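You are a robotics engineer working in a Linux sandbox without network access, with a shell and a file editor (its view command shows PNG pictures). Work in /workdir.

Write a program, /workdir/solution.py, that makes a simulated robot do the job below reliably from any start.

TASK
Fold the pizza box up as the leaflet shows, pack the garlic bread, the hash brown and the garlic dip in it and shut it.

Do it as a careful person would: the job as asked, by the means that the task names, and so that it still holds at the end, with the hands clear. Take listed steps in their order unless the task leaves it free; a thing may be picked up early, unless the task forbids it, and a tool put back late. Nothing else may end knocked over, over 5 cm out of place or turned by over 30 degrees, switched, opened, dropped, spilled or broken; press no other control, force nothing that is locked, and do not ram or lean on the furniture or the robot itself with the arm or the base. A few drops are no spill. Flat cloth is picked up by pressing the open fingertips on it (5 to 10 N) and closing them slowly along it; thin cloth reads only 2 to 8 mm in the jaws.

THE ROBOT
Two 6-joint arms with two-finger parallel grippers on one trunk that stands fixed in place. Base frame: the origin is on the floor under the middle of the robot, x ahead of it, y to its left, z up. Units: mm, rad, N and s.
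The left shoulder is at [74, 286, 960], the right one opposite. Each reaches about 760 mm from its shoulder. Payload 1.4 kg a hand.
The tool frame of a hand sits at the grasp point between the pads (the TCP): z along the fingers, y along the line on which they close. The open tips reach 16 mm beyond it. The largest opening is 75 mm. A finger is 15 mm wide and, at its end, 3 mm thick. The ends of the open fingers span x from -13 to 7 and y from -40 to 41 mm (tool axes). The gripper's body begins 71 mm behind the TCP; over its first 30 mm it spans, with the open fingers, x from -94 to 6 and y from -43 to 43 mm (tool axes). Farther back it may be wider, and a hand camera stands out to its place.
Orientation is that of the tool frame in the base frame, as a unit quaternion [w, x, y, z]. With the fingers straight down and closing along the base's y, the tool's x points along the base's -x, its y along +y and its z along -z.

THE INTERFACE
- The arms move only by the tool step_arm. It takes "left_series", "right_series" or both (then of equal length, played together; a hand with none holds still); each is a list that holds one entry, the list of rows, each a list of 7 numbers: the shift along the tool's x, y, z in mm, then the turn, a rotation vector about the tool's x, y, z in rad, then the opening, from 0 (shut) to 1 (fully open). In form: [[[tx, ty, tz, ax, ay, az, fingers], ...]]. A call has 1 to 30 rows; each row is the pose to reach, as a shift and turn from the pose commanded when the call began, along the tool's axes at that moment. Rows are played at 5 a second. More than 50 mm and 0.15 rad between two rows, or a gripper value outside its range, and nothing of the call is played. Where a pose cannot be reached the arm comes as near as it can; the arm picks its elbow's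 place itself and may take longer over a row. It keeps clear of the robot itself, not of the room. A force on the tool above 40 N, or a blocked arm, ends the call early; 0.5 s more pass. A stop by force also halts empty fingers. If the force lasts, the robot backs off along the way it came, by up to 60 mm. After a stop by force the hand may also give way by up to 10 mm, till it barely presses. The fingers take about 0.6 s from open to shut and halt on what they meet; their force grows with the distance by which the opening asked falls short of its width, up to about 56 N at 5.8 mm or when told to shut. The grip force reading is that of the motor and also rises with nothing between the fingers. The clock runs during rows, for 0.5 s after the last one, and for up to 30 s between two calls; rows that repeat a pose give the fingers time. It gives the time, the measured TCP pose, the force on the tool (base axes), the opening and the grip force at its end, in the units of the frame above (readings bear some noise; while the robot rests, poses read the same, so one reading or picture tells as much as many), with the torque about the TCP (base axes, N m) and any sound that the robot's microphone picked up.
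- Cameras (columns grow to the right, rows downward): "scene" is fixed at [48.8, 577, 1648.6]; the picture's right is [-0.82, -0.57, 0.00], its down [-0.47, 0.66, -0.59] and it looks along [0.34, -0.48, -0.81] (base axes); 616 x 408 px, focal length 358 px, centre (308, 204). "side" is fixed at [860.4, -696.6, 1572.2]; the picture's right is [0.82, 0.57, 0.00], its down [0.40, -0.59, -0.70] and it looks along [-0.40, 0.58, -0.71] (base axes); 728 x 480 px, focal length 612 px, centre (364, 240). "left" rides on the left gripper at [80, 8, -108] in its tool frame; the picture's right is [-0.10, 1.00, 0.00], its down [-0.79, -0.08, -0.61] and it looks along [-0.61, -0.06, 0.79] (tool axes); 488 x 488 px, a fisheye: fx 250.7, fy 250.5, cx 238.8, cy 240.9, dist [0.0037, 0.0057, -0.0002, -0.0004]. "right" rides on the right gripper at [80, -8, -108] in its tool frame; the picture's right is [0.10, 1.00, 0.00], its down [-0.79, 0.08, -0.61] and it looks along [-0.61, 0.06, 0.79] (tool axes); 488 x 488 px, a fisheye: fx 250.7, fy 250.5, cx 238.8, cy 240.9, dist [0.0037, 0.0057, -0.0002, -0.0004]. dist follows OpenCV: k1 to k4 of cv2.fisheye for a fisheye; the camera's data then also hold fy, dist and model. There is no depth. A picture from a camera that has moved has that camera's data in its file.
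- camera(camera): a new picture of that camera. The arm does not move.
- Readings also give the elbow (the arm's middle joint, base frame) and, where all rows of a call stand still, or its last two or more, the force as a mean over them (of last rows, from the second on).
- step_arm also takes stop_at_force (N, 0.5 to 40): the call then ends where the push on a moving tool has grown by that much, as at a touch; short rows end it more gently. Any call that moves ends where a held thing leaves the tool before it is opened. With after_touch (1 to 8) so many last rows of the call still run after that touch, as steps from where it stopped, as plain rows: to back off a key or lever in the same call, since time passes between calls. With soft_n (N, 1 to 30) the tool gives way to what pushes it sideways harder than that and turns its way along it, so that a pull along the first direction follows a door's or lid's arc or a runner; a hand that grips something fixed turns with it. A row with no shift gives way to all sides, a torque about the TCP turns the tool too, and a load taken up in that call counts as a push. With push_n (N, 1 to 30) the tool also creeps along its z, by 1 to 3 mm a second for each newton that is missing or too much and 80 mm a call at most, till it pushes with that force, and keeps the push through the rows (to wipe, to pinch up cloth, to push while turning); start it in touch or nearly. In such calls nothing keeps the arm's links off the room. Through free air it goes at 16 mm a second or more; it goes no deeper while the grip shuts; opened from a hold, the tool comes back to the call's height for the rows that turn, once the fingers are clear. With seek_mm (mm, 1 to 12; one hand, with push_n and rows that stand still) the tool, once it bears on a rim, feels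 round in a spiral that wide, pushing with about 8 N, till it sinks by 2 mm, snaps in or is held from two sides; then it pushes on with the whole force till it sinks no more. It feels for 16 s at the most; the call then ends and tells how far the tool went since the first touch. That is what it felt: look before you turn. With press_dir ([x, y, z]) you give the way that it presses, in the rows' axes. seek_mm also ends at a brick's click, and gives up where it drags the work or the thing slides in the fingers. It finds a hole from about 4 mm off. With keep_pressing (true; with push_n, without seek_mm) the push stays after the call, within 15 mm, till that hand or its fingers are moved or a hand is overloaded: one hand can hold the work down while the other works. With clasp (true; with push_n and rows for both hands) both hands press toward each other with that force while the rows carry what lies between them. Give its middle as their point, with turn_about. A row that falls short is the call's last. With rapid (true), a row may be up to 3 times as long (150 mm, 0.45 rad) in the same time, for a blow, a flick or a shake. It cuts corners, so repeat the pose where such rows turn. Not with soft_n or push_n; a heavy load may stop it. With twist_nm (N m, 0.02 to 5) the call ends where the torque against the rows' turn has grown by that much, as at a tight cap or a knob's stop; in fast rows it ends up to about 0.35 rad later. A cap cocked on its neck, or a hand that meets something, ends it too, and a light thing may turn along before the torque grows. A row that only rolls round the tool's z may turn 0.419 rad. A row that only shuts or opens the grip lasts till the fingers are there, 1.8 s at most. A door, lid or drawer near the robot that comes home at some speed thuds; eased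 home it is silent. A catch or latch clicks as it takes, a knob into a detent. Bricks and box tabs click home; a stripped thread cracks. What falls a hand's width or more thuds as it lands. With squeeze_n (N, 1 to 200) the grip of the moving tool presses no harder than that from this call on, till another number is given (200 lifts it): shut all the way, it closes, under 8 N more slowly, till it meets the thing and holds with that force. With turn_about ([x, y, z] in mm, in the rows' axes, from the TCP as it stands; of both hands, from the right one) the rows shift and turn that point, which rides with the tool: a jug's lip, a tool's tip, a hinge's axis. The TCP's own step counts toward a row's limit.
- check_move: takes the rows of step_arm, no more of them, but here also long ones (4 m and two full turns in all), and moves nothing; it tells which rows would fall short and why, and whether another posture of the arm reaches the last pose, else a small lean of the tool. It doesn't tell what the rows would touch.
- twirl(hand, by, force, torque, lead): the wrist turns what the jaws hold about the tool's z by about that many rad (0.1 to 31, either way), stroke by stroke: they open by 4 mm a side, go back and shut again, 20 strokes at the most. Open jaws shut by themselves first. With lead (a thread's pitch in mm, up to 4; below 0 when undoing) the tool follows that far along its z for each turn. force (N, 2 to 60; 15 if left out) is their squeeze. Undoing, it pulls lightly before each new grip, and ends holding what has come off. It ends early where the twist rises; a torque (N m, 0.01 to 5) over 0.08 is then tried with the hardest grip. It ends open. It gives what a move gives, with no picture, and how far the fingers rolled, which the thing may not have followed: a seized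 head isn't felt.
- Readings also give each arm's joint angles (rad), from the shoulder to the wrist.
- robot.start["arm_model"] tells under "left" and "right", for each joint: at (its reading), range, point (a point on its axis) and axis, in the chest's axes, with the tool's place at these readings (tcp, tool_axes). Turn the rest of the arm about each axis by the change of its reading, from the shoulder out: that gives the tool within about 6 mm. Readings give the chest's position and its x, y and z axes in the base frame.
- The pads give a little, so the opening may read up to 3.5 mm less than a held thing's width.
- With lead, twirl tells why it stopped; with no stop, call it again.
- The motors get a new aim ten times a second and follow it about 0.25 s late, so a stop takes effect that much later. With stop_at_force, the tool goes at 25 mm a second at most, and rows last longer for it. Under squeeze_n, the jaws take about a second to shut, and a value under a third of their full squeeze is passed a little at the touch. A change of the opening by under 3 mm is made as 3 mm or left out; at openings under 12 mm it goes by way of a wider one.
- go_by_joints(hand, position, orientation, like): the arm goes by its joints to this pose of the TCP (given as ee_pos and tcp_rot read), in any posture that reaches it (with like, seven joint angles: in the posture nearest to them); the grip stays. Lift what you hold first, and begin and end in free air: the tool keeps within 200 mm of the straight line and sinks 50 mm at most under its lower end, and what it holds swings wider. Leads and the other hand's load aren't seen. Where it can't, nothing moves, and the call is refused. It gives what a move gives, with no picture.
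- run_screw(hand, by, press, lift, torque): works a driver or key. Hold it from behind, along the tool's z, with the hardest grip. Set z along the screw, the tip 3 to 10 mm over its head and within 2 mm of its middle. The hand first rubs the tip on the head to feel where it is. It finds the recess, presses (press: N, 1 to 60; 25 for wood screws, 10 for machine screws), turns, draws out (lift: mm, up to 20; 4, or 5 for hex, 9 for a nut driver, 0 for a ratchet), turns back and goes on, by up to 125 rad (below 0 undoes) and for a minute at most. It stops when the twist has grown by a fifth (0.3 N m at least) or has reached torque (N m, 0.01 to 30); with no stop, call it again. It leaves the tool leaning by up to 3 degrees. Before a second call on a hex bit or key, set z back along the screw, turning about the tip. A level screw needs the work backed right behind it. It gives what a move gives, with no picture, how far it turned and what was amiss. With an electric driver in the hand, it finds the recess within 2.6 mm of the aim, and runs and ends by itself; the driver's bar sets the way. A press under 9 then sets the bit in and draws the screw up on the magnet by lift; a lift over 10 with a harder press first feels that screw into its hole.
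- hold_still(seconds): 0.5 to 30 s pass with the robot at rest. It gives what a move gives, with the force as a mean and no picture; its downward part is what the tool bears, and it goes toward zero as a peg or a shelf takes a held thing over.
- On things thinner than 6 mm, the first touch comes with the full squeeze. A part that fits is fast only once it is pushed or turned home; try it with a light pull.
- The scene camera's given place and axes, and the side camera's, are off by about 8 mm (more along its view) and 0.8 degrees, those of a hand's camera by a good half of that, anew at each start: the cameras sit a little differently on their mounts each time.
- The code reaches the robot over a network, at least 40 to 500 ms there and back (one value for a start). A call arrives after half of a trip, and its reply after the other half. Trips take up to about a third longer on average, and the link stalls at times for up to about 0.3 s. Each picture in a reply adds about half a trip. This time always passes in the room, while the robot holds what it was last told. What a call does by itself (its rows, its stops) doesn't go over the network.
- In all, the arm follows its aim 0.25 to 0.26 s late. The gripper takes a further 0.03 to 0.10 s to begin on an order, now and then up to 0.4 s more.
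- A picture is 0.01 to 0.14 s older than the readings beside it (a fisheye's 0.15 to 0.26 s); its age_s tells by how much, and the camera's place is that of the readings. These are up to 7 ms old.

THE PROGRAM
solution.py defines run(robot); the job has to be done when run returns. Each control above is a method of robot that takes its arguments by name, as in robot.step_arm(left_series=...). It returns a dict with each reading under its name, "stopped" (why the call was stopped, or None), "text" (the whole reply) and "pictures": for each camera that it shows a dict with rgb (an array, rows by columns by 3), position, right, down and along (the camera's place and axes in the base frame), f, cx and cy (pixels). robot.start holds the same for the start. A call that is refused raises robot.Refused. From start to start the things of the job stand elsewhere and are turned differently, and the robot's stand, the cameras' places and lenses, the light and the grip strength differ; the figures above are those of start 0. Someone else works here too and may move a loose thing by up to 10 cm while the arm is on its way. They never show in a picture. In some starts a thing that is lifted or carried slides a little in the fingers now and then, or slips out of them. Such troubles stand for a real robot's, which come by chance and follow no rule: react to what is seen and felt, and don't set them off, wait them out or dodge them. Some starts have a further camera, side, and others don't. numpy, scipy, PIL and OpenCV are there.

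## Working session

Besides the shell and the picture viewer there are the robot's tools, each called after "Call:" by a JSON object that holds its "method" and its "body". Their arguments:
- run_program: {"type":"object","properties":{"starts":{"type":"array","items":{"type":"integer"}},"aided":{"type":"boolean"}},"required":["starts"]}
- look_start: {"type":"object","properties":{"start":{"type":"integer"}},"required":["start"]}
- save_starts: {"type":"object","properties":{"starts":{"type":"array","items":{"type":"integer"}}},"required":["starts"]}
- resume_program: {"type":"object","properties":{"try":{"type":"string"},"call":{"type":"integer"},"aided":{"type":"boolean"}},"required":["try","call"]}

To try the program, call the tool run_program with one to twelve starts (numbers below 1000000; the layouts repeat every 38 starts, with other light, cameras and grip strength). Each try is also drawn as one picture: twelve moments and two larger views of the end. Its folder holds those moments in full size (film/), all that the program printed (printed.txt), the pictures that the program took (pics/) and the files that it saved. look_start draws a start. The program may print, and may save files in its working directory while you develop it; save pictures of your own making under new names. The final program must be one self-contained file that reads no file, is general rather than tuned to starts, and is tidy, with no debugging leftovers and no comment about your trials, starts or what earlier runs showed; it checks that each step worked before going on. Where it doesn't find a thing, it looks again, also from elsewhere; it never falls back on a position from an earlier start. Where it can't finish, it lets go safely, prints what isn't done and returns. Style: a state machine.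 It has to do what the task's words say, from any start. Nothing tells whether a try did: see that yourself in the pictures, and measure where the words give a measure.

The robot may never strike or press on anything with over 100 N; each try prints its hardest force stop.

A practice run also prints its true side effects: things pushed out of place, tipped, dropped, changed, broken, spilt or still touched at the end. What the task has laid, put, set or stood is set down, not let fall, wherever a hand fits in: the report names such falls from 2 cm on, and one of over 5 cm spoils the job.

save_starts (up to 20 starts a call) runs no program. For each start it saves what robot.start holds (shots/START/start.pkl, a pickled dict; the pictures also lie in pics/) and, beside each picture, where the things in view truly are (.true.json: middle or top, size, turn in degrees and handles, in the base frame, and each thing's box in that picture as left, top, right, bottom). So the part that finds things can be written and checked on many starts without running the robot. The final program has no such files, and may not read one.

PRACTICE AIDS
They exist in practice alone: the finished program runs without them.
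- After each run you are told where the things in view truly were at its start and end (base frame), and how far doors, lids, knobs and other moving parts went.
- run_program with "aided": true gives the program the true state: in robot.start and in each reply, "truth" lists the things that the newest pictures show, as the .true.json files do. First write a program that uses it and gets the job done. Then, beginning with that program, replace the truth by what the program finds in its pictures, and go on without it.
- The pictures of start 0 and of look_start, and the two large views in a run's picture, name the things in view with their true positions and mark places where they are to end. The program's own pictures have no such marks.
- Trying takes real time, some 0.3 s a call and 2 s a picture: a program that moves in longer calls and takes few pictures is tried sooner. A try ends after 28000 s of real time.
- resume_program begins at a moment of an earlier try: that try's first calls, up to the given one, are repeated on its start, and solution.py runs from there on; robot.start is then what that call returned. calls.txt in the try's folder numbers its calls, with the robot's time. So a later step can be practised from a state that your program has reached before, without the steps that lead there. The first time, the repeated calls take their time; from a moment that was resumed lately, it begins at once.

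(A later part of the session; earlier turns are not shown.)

```bash
cd /workdir && cat src/d_arm.py src/f_robot.py src/g_space.py
```

```text
# --------------------------------------------------------------------------
# The arms
# --------------------------------------------------------------------------

JOINTS = [0, 1, 3, 4, 5, 6]
OPEN = 75.0
TIP = np.array([2.0, 0, 16.0])
MOTOR_STIFFNESS = np.array([230, 330, 450, 12, 12, 11.0])        # N m a rad, seen in the readings
GEAR_GIVE = np.radians([0.04, 0.04, 0.02, 0.53, 0.7, 0.5])        # rad a N m, not seen in them


class Chain:
    """An arm's six joints: a swivel, three pitch joints, and two that cross in the wrist."""

    def __init__(self, model, chest):
        self.home = np.array(model['at'])[JOINTS]
        self.limits = np.array(model['range'])[JOINTS]
        self.points = np.array(model['point'])[JOINTS] + chest
        self.axes = unit(np.array(model['axis'])[JOINTS])
        self.tool = pose(np.array(model['tcp']) + chest,
                         Rotation.from_matrix(np.array(model['tool_axes']).T).as_matrix())
        wrist = self.points[5] + self.axes[5] * (self.axes[5] @ (self.points[4] - self.points[5]))
        self.wrist = apply(inverse(self.tool), wrist)
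        self.shoulder = np.linalg.norm((self.points[1] - self.points[0])[:2]), self.points[1, 2]
        self.links = np.linalg.norm(np.diff([*self.points[1:4], wrist], axis=0), axis=1)
        angles = self.shape(self.tool[None])[0][0]
        self.signs = np.sign([self.shape(self.forward(self.home + 0.05 * e)[None])[0][0][k] - angles[k]
                              for k, e in enumerate(np.eye(6))])
        self.zero = self.home - self.signs * angles

    def unfold(self, angles):
        """The tool's pose, and each joint's point and axis."""
        link, points, axes = np.eye(4), [], []
        for point, axis, change in zip(self.points, self.axes, angles - self.home):
            points.append(apply(link, point))
            axes.append(link[:3, :3] @ axis)
            link = link @ about(point, rotation(axis * change))
        return link @ self.tool, np.array(points), np.array(axes)

    def forward(self, angles):
        return self.unfold(angles)[0]

    def shape(self, tools):
        """For many tool poses: the joints' plain angles, and shoulder, elbow, neck and wrist."""
        wrist = tools[:, :3, :3] @ self.wrist + tools[:, :3, 3]
        foot = self.points[0] * [1, 1, 0]
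        out = unit((wrist - foot) * [1, 1, 0])
        side = np.cross(Z, out)
        along, camera = tools[:, :3, 2], tools[:, :3, 0]
        pitch = np.arctan2((along * out).sum(1), -along[:, 2])
        yaw = np.arcsin((along * side).sum(1).clip(-1, 1))
        ahead = np.cos(pitch)[:, None] * out + np.sin(pitch)[:, None] * Z
        roll = np.arctan2((np.cross(ahead, along) * camera).sum(1), -(ahead * camera).sum(1))
        neck = wrist + self.links[2] * np.cross(ahead, side)
        shoulder = foot + self.shoulder[0] * out + self.shoulder[1] * Z
        reach, rise = ((neck - shoulder) * out).sum(1), neck[:, 2] - shoulder[:, 2]
        upper, fore = self.links[:2]
        bend = np.arccos(((reach ** 2 + rise ** 2 - upper ** 2 - fore ** 2) / (2 * upper * fore)).clip(-1, 1))
        lift = np.arctan2(rise, reach) + np.arctan2(fore * np.sin(bend), upper + fore * np.cos(bend))
        elbow = shoulder + upper * (np.cos(lift)[:, None] * out + np.sin(lift)[:, None] * Z)
        angles = np.column_stack([np.arctan2(out[:, 1], out[:, 0]), lift, bend, pitch - lift + bend, yaw, roll])
        return angles, np.stack([shoulder, elbow, neck, wrist], 1)

    def solve(self, tools):
        """The joint angles for many tool poses."""
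        return self.zero + self.signs * self.shape(np.asarray(tools))[0]

    def sweep(self, start, goal):
        """The tool's pose at each share of a way on which all joints turn evenly."""
        a, b = self.solve([start, goal])
        return lambda share: self.forward(a + share * (b - a))

    def slack(self, tools):
        """How far (rad) the joints stay from their limits and the elbow from being straight."""
        angles = self.solve(tools)
        return np.minimum(angles - self.limits[:, 0] - [0, 0, 0.3, 0, 0.3, 0],
                          self.limits[:, 1] - angles - [0, 0, 0.22, 0, 0.3, 0]).min(1)

    def torques(self, angles, load):
        """On each joint (N m): from the arm's weight, and from a load (force, moment round the TCP)."""
        tool, points, axes = self.unfold(angles)
        middles = [(points[1] + points[2]) / 2, (points[2] + points[3]) / 2, (points[3] + points[4]) / 2,
                   points[5], apply(tool, [-42, 0, -95])]
        weights = np.triu(np.ones((6, 5)), -1) * [12.8, 9.8, 4.4, 3.9, 6.9]
        levers = (weights[..., None] * (np.array(middles)[None] - points[:, None])).sum(1)
        return ((np.cross(levers, -Z) * axes).sum(1) / 1000,
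                ((np.cross(tool[:3, 3] - points, load[:3]) / 1000 + load[3:]) * axes).sum(1))


FINGER_PROFILE = [(16, -8, 2.0), (0, -23, 4.6), (-11, -30, 6.5), (-30, -46, 14.5), (-50, -80, 23), (-66, -92, 25)]


def finger_offset(width):
    return 0.515 * width


def hand_hulls(width):
    """Convex pieces of a hand in its tool frame: two fingers, the rail, the motor, the camera's rod."""
    hulls = []
    for sign in (-1, 1):
        finger = np.array([(x, sign * (finger_offset(width) + y), z) for z, back, thick in FINGER_PROFILE
                           for x in (6.0, back) for y in (0, thick)])
        hulls += [finger[:12], finger[8:]]
    for xs, ys, zs in (((-94, 8), (-46, 46), (-92, -62)), ((-76, -12), (-32, 32), (-165, -92)),
                       ((-12, 98), (-18, 18), (-124, -92))):
        hulls.append(np.array([(x, y, z) for x in xs for y in ys for z in zs], float))
    return hulls


def finger_outline():
    """Points on the open fingers' outline as their camera sees it: place, direction, outside, weight."""
    marks = []
    edges = [((6, 1.76, 16), (6, 6.5, -11), Y, 8, 1), ((6, 6.5, -11), (6, 22.6, -50), Y, 10, 1),
             ((6, 0, 16), (6, 1.76, 16), Z, 1, 4),
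             ((-10.1, 0, 16), (-23.2, 0, 0), -Y, 6, 1), ((-23.2, 0, 0), (-42.2, 0, -30), -Y, 8, 1)]
    for flip in ([1, -1, 1], [1, 1, 1]):
        for a, b, outside, count, weight in edges:
            a, b = (np.array([a, b]) + finger_offset(OPEN) * Y) * flip
            marks += [(a + (b - a) * (k + 1) / (count + 1), unit(b - a), outside * flip, weight)
                      for k in range(count)]
    return [np.array(column) for column in zip(*marks)]


def remounted(mount, change):
    return mount @ pose(change[:3], rotation(np.radians(change[3:])))


def fit_mount(picture, mount):
    """How a hand's camera sits off its given place, from the open fingers: change, covariance, or None."""
    places, along, outside, weights = finger_outline()
    spread = np.array([5, 5, 5, 0.3, 0.3, 0.3])

    def pixels(change, points=places):
        return picture.project(apply(inverse(remounted(mount, change)), points))

    change = np.zeros(6)
    normals = unit(pixels(change, places + along) - pixels(change))[:, ::-1] * [1, -1]
    normals *= np.sign((normals * (pixels(change, places + outside) - pixels(change))).sum(1))[:, None]
    rise = np.dstack(np.gradient(gaussian_filter(picture.light, 1.0))[::-1])
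    tries = np.mgrid[-15:16, -15:16, -18:19:3].reshape(3, -1).T
    spots = np.rint(picture.project(apply(inverse(mount), places) - tries[:, None])).astype(int)
    change[:3] = tries[((rise[spots[..., 1], spots[..., 0]] * normals).sum(2).clip(0, 0.15) @ weights).argmax()]
    grey = gaussian_filter(picture.rgb.mean(2), 0.6)
    for reach in (3, 2, 1.5):
        shifts = np.arange(-reach - 1, reach + 1.01, 0.25)
        values = picture.read(grey, pixels(change)[:, None] + shifts[:, None] * normals[:, None])
        steps = values[:, 8:] - values[:, :-8]
        peaks = np.maximum(steps - 0.6 * steps.max(1, keepdims=True), 0) + 1e-9
        found = pixels(change) + (peaks @ shifts[4:-4] / peaks.sum(1))[:, None] * normals
        trust = np.sqrt(weights) * (steps.max(1) > 8) / 0.4
        fit = least_squares(lambda x: np.r_[((pixels(x) - found) * normals).sum(1) * trust, x / spread],
                            change, loss='soft_l1')
        change = fit.x
    if np.mean((np.abs(fit.fun[:-6]) < 2) & (trust > 0)) < 0.75:
        return None
    return change, np.linalg.inv(fit.jac.T @ fit.jac) + np.diag([0.4, 0.1, 1.0, 0, 0, 0])


# --------------------------------------------------------------------------
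# Moving and looking
# --------------------------------------------------------------------------

class Failed(Exception):
    """A step did not work."""


def at_tip(point, axes, tip=TIP):
    """The tool pose with these axes whose fingertip is at the point."""
    return pose(np.asarray(point, float) - axes @ tip, axes)


class Stop:
    """A true tool pose on a hand's way.

    The joints are soft, so the command leads by as much as makes the point `tip` exert the force `push`.
    The way there takes `rows` rows or more, of `pace` mm at most; it is straight, or a `swing` of the joints.
    """

    def __init__(self, tool, opening=None, push=(0, 0, 0), tip=TIP, rows=1, pace=46, swing=False):
        self.tool, self.opening, self.push, self.tip = tool, opening, np.asarray(push, float), tip
        self.rows, self.pace, self.swing = rows, pace, swing


def read_pose(reply, hand):
    w, x, y, z = reply[hand + '_tcp_rot']
    return pose(reply[hand + '_ee_pos'], Rotation.from_quat([x, y, z, w]).as_matrix())


class Body:
    """The robot, moved in true places by way of the belief."""

    def __init__(self, robot):
        self.robot, self.reply = robot, robot.start
        start = robot.start
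        self.chains = {hand: Chain(start['arm_model'][hand], np.array(start['chest position'])) for hand in HANDS}
        self.belief = Belief(self.chains)
        self.commands = {hand: read_pose(start, hand) for hand in HANDS}
        self.openings = {hand: start[hand + '_gripper_width'] for hand in HANDS}
        self.mounts = {hand: inverse(self.commands[hand]) @ Picture(start['pictures'][hand]).eye for hand in HANDS}

    def angles(self, hand):
        return np.array(self.reply[hand + '_joint angles'])[JOINTS]

    def width(self, hand):
        return self.reply[hand + '_gripper_width']

    def load(self, hand):
        return np.r_[self.reply[hand + '_force'], self.reply[hand + '_moment']]

    def tool(self, hand):
        return self.belief.truly(hand, self.angles(hand), self.load(hand)) @ read_pose(self.reply, hand)

    def tips(self, hand):
        """The two fingertips in the tool's frame."""
        return TIP + np.outer([-1, 1], Y) * finger_offset(self.width(hand))

    def touched(self, hand, heights):
        """Takes over that a fingertip rests on something; `heights` tells what lies under each."""
        above = apply(self.tool(hand), self.tips(hand))[:, 2] - heights
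        k = above.argmin()
        if abs(above[k]) > 5:
            raise Failed(f'the {hand} hand does not rest where it should')
        self.belief.touched(hand, self.angles(hand), self.load(hand),
                            apply(read_pose(self.reply, hand), self.tips(hand)[k]), heights[k])
        return above

    def play(self, hand, commands, openings, gripping=True, **options):
        """Sends commanded poses, one a row.  Unless `gripping`, it is no fault if the jaws lose touch."""
        done = 0
        while done < len(commands):
            part = slice(done, done + 30)
            steps = [inverse(self.commands[hand]) @ command for command in commands[part]]
            rows = [[*step[:3, 3].tolist(), *rotation_vector(step[:3, :3]).tolist(), float(np.clip(width / OPEN, 0, 1))]
                    for step, width in zip(steps, openings[part])]
            self.reply = self.robot.step_arm(**{hand + '_series': [rows]}, **options)
            self.commands[hand], self.openings[hand] = commands[part][-1], openings[part][-1]
            short = [line for line in self.reply['text'].split('\n') if 'out of reach' in line or 'would meet' in line]
            stopped = self.reply['stopped'] or ''
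            if stopped or short:
                self.commands[hand] = read_pose(self.reply, hand)
                if short or gripping or 'held thing left' not in stopped:
                    raise Failed(f'the {hand} arm stopped: {stopped or short[0]}')
                done += int(re.search(r'row (\d+)', stopped).group(1))
                commands = commands[:done] + [blend(self.commands[hand], commands[done - 1], k) for k in (0.5, 1)] + commands[done:]
                openings = openings[:done] + openings[done - 1:done] * 2 + openings[done:]
            else:
                done += len(rows)

    def trace(self, hand, stops, **options):
        """Goes from one Stop to the next."""
        chain, commands, openings = self.chains[hand], [self.commands[hand]], [self.openings[hand]]
        for stop in stops:
            load = np.r_[stop.push, np.cross(stop.tool[:3, :3] @ stop.tip, stop.push) / 1000]
            start, goal = commands[-1], self.belief.order(hand, stop.tool, load)
            way = chain.sweep(start, goal) if stop.swing else lambda share: blend(start, goal, share)
            fine = [way(share) for share in np.linspace(0, 1, 7)]
            longest = (np.array([gap(a, b) for a, b in zip(fine, fine[1:])]) / [stop.pace, 0.14]).max()
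            count = max(stop.rows, math.ceil(6 * longest))
            commands += [way((k + 1) / count) for k in range(count)]
            openings += [openings[-1] if stop.opening is None else stop.opening] * count
        self.play(hand, commands[1:], openings[1:], **options)

    def picture(self, camera):
        picture = Picture(self.robot.camera(camera=camera)['pictures'][camera])
        if camera in HANDS:
            picture.angles = self.angles(camera)
        return picture

    def cover_hand(self, hand, picture):
        back = inverse(remounted(self.mounts[hand], self.belief.part(hand)))
        picture.hide([apply(back, hull) for hull in hand_hulls(self.width(hand))[:6]])


# --------------------------------------------------------------------------
# Room for the hands.  Whatever stands above the table is a cloud of points.
# --------------------------------------------------------------------------

def lattice(xs, ys, zs):
    return np.stack(np.meshgrid(xs, ys, zs), -1).reshape(-1, 3).astype(float)


def post(x, y, radius, low, high):
    return np.array([(x + radius * cosd(a), y + radius * sind(a), z)
                     for a in range(0, 360, 30) for z in np.arange(low, high + 1, 20)])


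TRUNK = np.vstack([lattice([172], np.arange(-425, 426, 12), [790, 825, 862]),
                   lattice(np.arange(60, 172, 20), np.arange(-425, 426, 25), [862]),
                   post(60, 300, 70, 860, 1000), post(60, -300, 70, 860, 1000), post(-40, 0, 45, 860, 1400)])


def panel_points(panel, spacing):
    ring = np.vstack([np.linspace(a, b, 1 + math.ceil(np.linalg.norm(b - a) / 5))[:-1]
                      for a, b in zip(panel.hull, np.roll(panel.hull, -1, 0))])
    low, high = panel.hull.min(0), panel.hull.max(0)
    inner = lattice(np.arange(low[0], high[0], spacing), np.arange(low[1], high[1], spacing), [0])[:, :2]
    inner = inner[(inner @ panel.normals.T < panel.offsets - 2).all(1)]
    return np.c_[np.vstack([ring, inner]), np.full(len(ring) + len(inner), CARD / 2)]


PANEL_POINTS = {name: panel_points(panel, 14) for name, panel in PANELS.items()}


def box_cloud(box, folds, without=()):
    poses = panel_poses(folds)
    cloud = np.vstack([box[:3, 3]] + [apply(box @ poses[name], PANEL_POINTS[name]) for name in PANELS if name not in without])
    return cloud[cloud[:, 2] > TABLE + CARD]


WRIST_HULL = post(-44, 0, 46, -285, -165)
FINGER_PLANES = [ConvexHull(hull).equations for hull in hand_hulls(0)[2:4]]
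BODY_PLANES = [ConvexHull(hull).equations for hull in hand_hulls(0)[4:] + [WRIST_HULL]]
BODY_CORNERS = np.vstack(hand_hulls(0)[4:] + [WRIST_HULL])


def clearance(tool, width, cloud):
    """How far (mm, up to 40) a hand stays from the cloud, and its body from the table."""
    points = apply(inverse(tool), cloud)
    points = points[(np.abs(points - [0, 0, -135]) < [140, 105, 190]).all(1)]
    room = min(40.0, apply(tool, BODY_CORNERS)[:, 2].min() - TABLE - CARD)
    if len(points):
        folded = np.c_[points[:, 0], np.abs(points[:, 1]) - finger_offset(width), points[:, 2]]
        for planes, spots in [(p, folded) for p in FINGER_PLANES] + [(p, points) for p in BODY_PLANES]:
            room = min(room, (spots @ planes[:, :3].T + planes[:, 3]).max(1).min())
    return room
```

```bash
cd /workdir && cat src/h_moves.py dev/x_common.py dev/rig.py dev/mk
```

```text
# --------------------------------------------------------------------------
# Ways of bending a crease with one hand
# --------------------------------------------------------------------------

KEEPS, KEEPS_HELD, SETTING_TIME = 0.5, 0.59, 4.0        # the share of a bend that stays, and after so many s
JAW = 1 / (2 * finger_offset(1.0))                      # the opening read, for each mm between the pads
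WIDEST = OPEN / JAW
FULL_PRESS = 27.0                                       # N; well under the force at which the arm stops


class Jaws:
    """A hand set across a crease: one fingertip, the anchor, stands on the flat card inside of it."""

    def __init__(self, box, name, along, flip):
        panel = PANELS[name]
        self.axis = box[:3, :3] @ panel.axis
        self.out = np.cross(Z, self.axis)
        self.axes = tool_axes(-Z, flip * self.axis)
        self.inner = -np.sign(self.axes[:, 1] @ self.out)
        self.corner = apply(box, panel.crease.mean(0)) + along * self.axis + CARD / 2 * Z

    def stop(self, roll, inset, between, lift=0.0, press=0.0, shove=0.0, **more):
        """Rolled inward round the anchor by `roll` degrees, with `between` mm from pad to pad."""
        tip = TIP + self.inner * between / 2 * Y
        return Stop(at_tip(self.corner - inset * self.out + lift * Z, turn(self.axis, roll) @ self.axes, tip),
                    push=-press * Z - shove * self.out, tip=tip, **more)


class Stroke:
    """The anchor holds the card down, the other pad takes the panel's free edge, and the hand rolls.

    All hangs on friction, so the press is kept right step by step, and the squeeze is eased as the hand
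    leans.  A steep panel slides up the pad and ends pinched by its faces.
    """

    def __init__(self, body, hand, jaws, length, angle):
        self.body, self.hand, self.jaws, self.angle = body, hand, jaws, angle
        span = length * cosd(angle) + CARD / 2 * sind(angle)
        self.inset = self.farthest = min(25.0, WIDEST - 6 - span)
        self.between = self.inset + span - 1
        self.flat = angle < 4.5
        self.order, self.press, self.shove = -3.5 if self.flat else -1.5 if angle < 12 else 0.0, 17.0, 0.0
        self.wanted = FULL_PRESS if angle < 18 else 22.0
        self.roll = 0.0

    def stop(self, **more):
        return self.jaws.stop(self.order, self.inset, self.between, 0, self.press, self.shove, **more)

    def anchor_inset(self):
        anchor = apply(self.body.tool(self.hand), self.body.tips(self.hand)[int(self.jaws.inner > 0)])
        return (self.jaws.corner - anchor) @ self.jaws.out

    def go(self, stops, **options):
        """Moves, then feels how far the hand has rolled, where the anchor is, and how hard it presses."""
        body, hand = self.body, self.hand
        body.trace(hand, stops, **options)
        self.roll = math.degrees(math.asin(body.tool(hand)[:3, 2] @ self.jaws.out))
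        self.between = body.width(hand) / JAW
        self.inset = np.clip(self.anchor_inset(), 0, self.farthest)
        self.press += 0.7 * np.clip(self.wanted - body.load(hand)[2], -12, 7)

    def gripping(self):
        return self.body.reply[self.hand + '_gripper_force'] > 2 and self.body.width(self.hand) > 1

    def take(self):
        """The pad is laid to the edge while the fingertips still slide; then the anchor is pressed down."""
        stop, order, inset, between = self.jaws.stop, self.order, self.inset, self.between
        wide = between + 7
        self.go([stop(order, inset, wide, 9, opening=wide * JAW), stop(order, inset, wide, 5),
                 stop(order, inset, wide, 0, 2, rows=2), stop(order, inset, between, 0, 2, opening=between * JAW, rows=2),
                 self.stop(rows=3)], squeeze_n=self.squeeze())
        self.go([self.stop(rows=2), self.stop(opening=0, rows=2)])

    def squeeze(self):
        if self.flat and self.roll < 18:
            return 18
        if self.angle < 18:
            return np.interp(self.roll, [8, 16, 24], [14, 10, 7])
        return np.interp(self.roll, [8, 20], [10, 7])

    def roll_to(self, last):
        """Returns whether the edge is still held."""
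        while self.gripping() and self.roll < last - 3 and self.order < last + 12:
            if self.roll > 0 and self.angle < 18:
                shoved = self.body.load(self.hand)[:3] @ self.jaws.out
                self.shove += np.clip(0.7 * (np.interp(self.roll, [15, 25], [7, 3]) - shoved), -3, 3)
            step = 5 if self.flat and self.roll < 18 else 8 if self.roll < 20 and self.angle < 18 else 15
            self.order += min(step, last - self.roll)
            self.go([self.stop()], squeeze_n=self.squeeze())
        return self.gripping()

    def pinch(self, last):
        """Returns whether the panel has come to lie between the pads."""
        self.order, self.inset, self.between = 0.0, 2, CARD
        self.go([self.stop(rows=9)], squeeze_n=32)
        if not 1 < self.between < 8:
            return False
        self.order, self.wanted, self.press = last + 3, 12, self.press - 10
        self.go([self.stop()])
        self.order += np.clip(last - self.roll, -8, 8)
        return True

    def hold(self):
        self.go([self.stop(rows=2), self.stop(rows=round(5 * SETTING_TIME) - 5)])

    def release(self):
        stop, roll, inset = self.jaws.stop, self.roll, self.anchor_inset()
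        wide = min(WIDEST, self.between + 45)
        self.body.trace(self.hand, [stop(roll, inset, wide, 2, 4, opening=wide * JAW, rows=2),
                                    stop(0.7 * roll, inset + 5, WIDEST, 9, opening=OPEN),
                                    stop(0, inset + 15, WIDEST, 12), stop(0, inset + 15, WIDEST, 72)])


def pinch_tool(box, folds, name, spot, inward, flip):
    """The tool pose with the fingertips on both faces of a panel, at its flat `spot`, pointing `inward`."""
    inward = unit([*inward, 0])
    flat = at_tip([*spot, CARD / 2], tool_axes(inward, flip * np.cross(Z, inward)))
    return box @ panel_poses(folds)[name] @ flat


def backed(tool, distance):
    return tool @ pose([0, 0, -distance])


def raised(tool, height):
    return pose([0, 0, height]) @ tool
def cloud(b,without=()):
    T=b.robot.truth; P=[apply(pose(T[n]['centre'],turn(Z,T[n]['yaw'])),lattice(*[np.linspace(-a/2,a/2,6) for a in T[n]['size']])) for n in('garlic bread','hash brown','garlic dip') if n in T]
    return np.vstack([TRUNK,box_cloud(b.belief.box(),b.belief.folds,without)]+P)
def travel(b,h,goal,opening=OPEN,without=()):
    now=b.tool(h); C=cloud(b,without); ch=b.chains[h]; need=min(12,clearance(now,b.width(h),C)-2,clearance(goal,opening,C)-2)
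    def over(T,top,out): return pose(out*unit((T[:3,3]-ch.points[0])*[1,1,0])+max(0,top-T[2,3])*Z)@T
    ways=[[]]
    for top in np.arange(min(now[2,3],goal[2,3])+30,1120,30):
        ways+=[[over(now,top,o1),over(goal,top,o2)] for o1,o2 in((0,0),(0,50),(50,0),(50,50),(0,-50),(-50,0),(-50,50),(50,-50),(100,100),(-50,-50))]
    for vias in ways:
        if vias and ch.slack(np.array(vias)).min()<0.05: continue
        P=[now,*vias,goal]; W=[b.width(h)]+[opening]*2
        if all(clearance(way(k),w,C)>need for way,w in ((ch.sweep(p,q),w) for p,q,w in zip(P,P[1:],W)) for k in np.linspace(0.06,.94,10)): break
    else: raise Failed('no way')
    b.trace(h,[Stop(p,None if k==0 and vias else opening,swing=True) for k,p in enumerate(P[1:])]+[Stop(goal)])
def rate(b,h,tools,widths,C):
    s=b.chains[h].slack(np.array([b.belief.order(h,t) for t in tools])).min()
    return min(s*100,min(clearance(t,w,C) for t,w in zip(tools,np.broadcast_to(widths,len(tools)))))
def sync(b,spy,h='left'):
    if b.belief.tilt:
        b.picture(h); b.picture('scene'); b.belief.folds.update(spy.folds()); t=spy.truth['pizza box']; b.belief.reset('box',[*t['centre'][:2],t['yaw']],np.diag([1,1,.2])); b.belief.tilt=t['tilt']; return
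    b.belief.folds.update(spy.folds()); t=spy.truth['pizza box']; b.belief.reset('box',[*t['centre'][:2],t['yaw']],np.diag([9,9,1.])); F=dev_look(b,h,say=False)
    t=spy.truth['pizza box']; e=b.belief.part('box')-[*t['centre'][:2],t['yaw']]
    if abs(e).max()>3: print('(boxerr',e,')',end='')
    if abs(e).max()>5: b.belief.reset('box',[*t['centre'][:2],t['yaw']],np.diag([1,1,.2]))


# ---------------- dev rig ----------------
import pickle,os,time
np.set_printoptions(suppress=True,precision=1,linewidth=200)
TN={'left side':'side-','right side':'side+','left front ear':'front ear-','right front ear':'front ear+','left back ear':'back ear-','right back ear':'back ear+','front wall':'front','wall top':'top','inner wall':'inner','back wall':'back','lid':'lid','lid flap':'flap','left lid wing':'wing-','right lid wing':'wing+'}
class Spy:
    """wraps the robot: logs calls, keeps the truth"""
    def __init__(s,robot):
        s.r=robot; s.start=robot.start; s.Refused=robot.Refused; s.log=[]; s.truth={}; s.note(robot.start); s.n=0; s.body=None; s.snaps={}; s.marks={}
    def snap(s):
        d={k:v for k,v in vars(s.body).items() if k not in('robot','belief','chains','reply')}
        return pickle.dumps(dict(body=d,belief={k:v for k,v in vars(s.body.belief).items() if k!='chains'},reply={k:v for k,v in s.body.reply.items() if k not in('pictures','truth')},truth=s.truth,model=s.model))
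    def mark(s,name): s.snaps[s.n]=s.snap(); s.marks[name]=s.n; print(f'== {name} @{s.n} t={s.body.reply["t"]:.0f}')
    def note(s,r):
        for t in r.get('truth') or []: s.truth[t['name']]=t
    def __getattr__(s,name):
        def call(**kw):
            r=getattr(s.r,name)(**kw); s.note(r); s.n+=1
            e=dict(n=s.n,name=name,kw=kw,reply={k:v for k,v in r.items() if k not in('pictures','truth')},true=dict(s.truth))
            if s.body is not None and name=='camera':
                b=s.body; e.update(state=b.belief.state.copy(),cov=b.belief.covariance.astype(np.float32),folds=dict(b.belief.folds),last={k:v for k,v in b.reply.items() if k not in('pictures','truth')})
            if s.body is not None: e['cmd']=dict(s.body.commands)
            for l in r['text'].split('\n'):
                if any(w in l for w in('click','thud','crack','heard')): print('SOUND',l[:100])
            s.log.append(e); return r
        return call
    def folds(s): return {v:s.truth['pizza box '+k]['now'] for k,v in TN.items() if 'pizza box '+k in s.truth}
    def show(s,*names):
        t=s.truth.get('pizza box',{}); return ' '.join(f'{k}={v:.0f}' for k,v in s.folds().items() if (k in names if names else abs(v)>=1))+" box %.0f %.0f %.0f %s"%(*t.get('centre',[0,0])[:2],t.get('yaw',0),t.get('tilt') or '')
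    def save(s): s.snaps[s.n]=s.snap(); pickle.dump(dict(log=s.log,snaps=s.snaps,marks=s.marks,model=s.model),open('log.pkl','wb'))
def dev_look(b,h,loose={},say=True):
    p=b.picture(h); b.cover_hand(h,p); F=b.belief.fit(h,p,p.angles,loose)
    if F.share>0.4: b.belief.accept(F)
    if say or F.share<=0.4: print(' look',h,F.count,'%.2f %.1f'%(F.share,F.surprise),F.change[:3],{k:round(F.folds[k]) for k in loose})
    return F
def dev_calibrate(b,spy,hands=HANDS):
    t=spy.truth['pizza box']; b.belief.reset('box',[*t['centre'][:2],t['yaw']],np.diag([9,9,1.])); B=b.belief.box()
    park={'left':pose([250,480,960],tool_axes(-Z,-X)),'right':pose([250,-480,960],tool_axes(-Z,-X))}
    b.park=park
    for h in hands:
        foot=b.chains[h].points[0]
        for k,(p,roll,tilt,lean) in enumerate((((30,0,130),0,15,0),((0,-60,110),70,10,15),((0,60,110),-70,10,-15),((90,0,90),0,30,0))):
            p=apply(B,p); out=unit((p-foot)*[1,1,0]); R=tool_axes(turn(np.cross(out,Z),tilt)@turn(out,lean)@-Z,turn(Z,roll)@-out)
            if b.chains[h].slack([at_tip(p,R)])[0]<0.02: print('skip',h,k); continue
            b.trace(h,[Stop(at_tip(p,R),swing=True),Stop(at_tip(p,R))])
            if k==0:
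                r=fit_mount(b.picture(h),b.mounts[h]); b.belief.reset(h,*r)
            dev_look(b,h,say=False)
    print('box',b.belief.part('box'),spy.show())
def run(robot):
    spy=Spy(robot)
    if 'RESUME' in globals():
        import base64,zlib
        d=pickle.loads(zlib.decompress(base64.b64decode(RESUME[1]))); spy.n=RESUME[0]; spy.truth={**d['truth'],**spy.truth}; spy.model=d['model']
        b=Body.__new__(Body); vars(b).update(d['body']); b.robot=spy; b.reply=d['reply']
        b.chains={h:Chain(spy.model[h],np.array([0,0,960.])) for h in HANDS}; b.belief=Belief(b.chains); vars(b.belief).update(d['belief'])
    else: b=Body(spy); spy.model=robot.start['arm_model']
    spy.body=b
    try: experiment(b,spy)
    except Failed as e: print('FAILED',e)
    finally: spy.save()
#!/bin/bash
# dev/mk exp.py [run mark]
cat /workdir/src/*.py /workdir/dev/rig.py /workdir/dev/x_common.py /workdir/dev/x_new.py "$1" > /workdir/solution.py
if [ -n "$2" ]; then python3 - "$2" "$3" >> /workdir/solution.py <<'P'
import sys,pickle,base64,zlib,glob
D=pickle.load(open(glob.glob(f'/workdir/runs/{sys.argv[1]}*/log.pkl')[0],'rb')); n=int(sys.argv[2])
print('RESUME=',(n,base64.b64encode(zlib.compress(D['snaps'][n]))))
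P
fi
```

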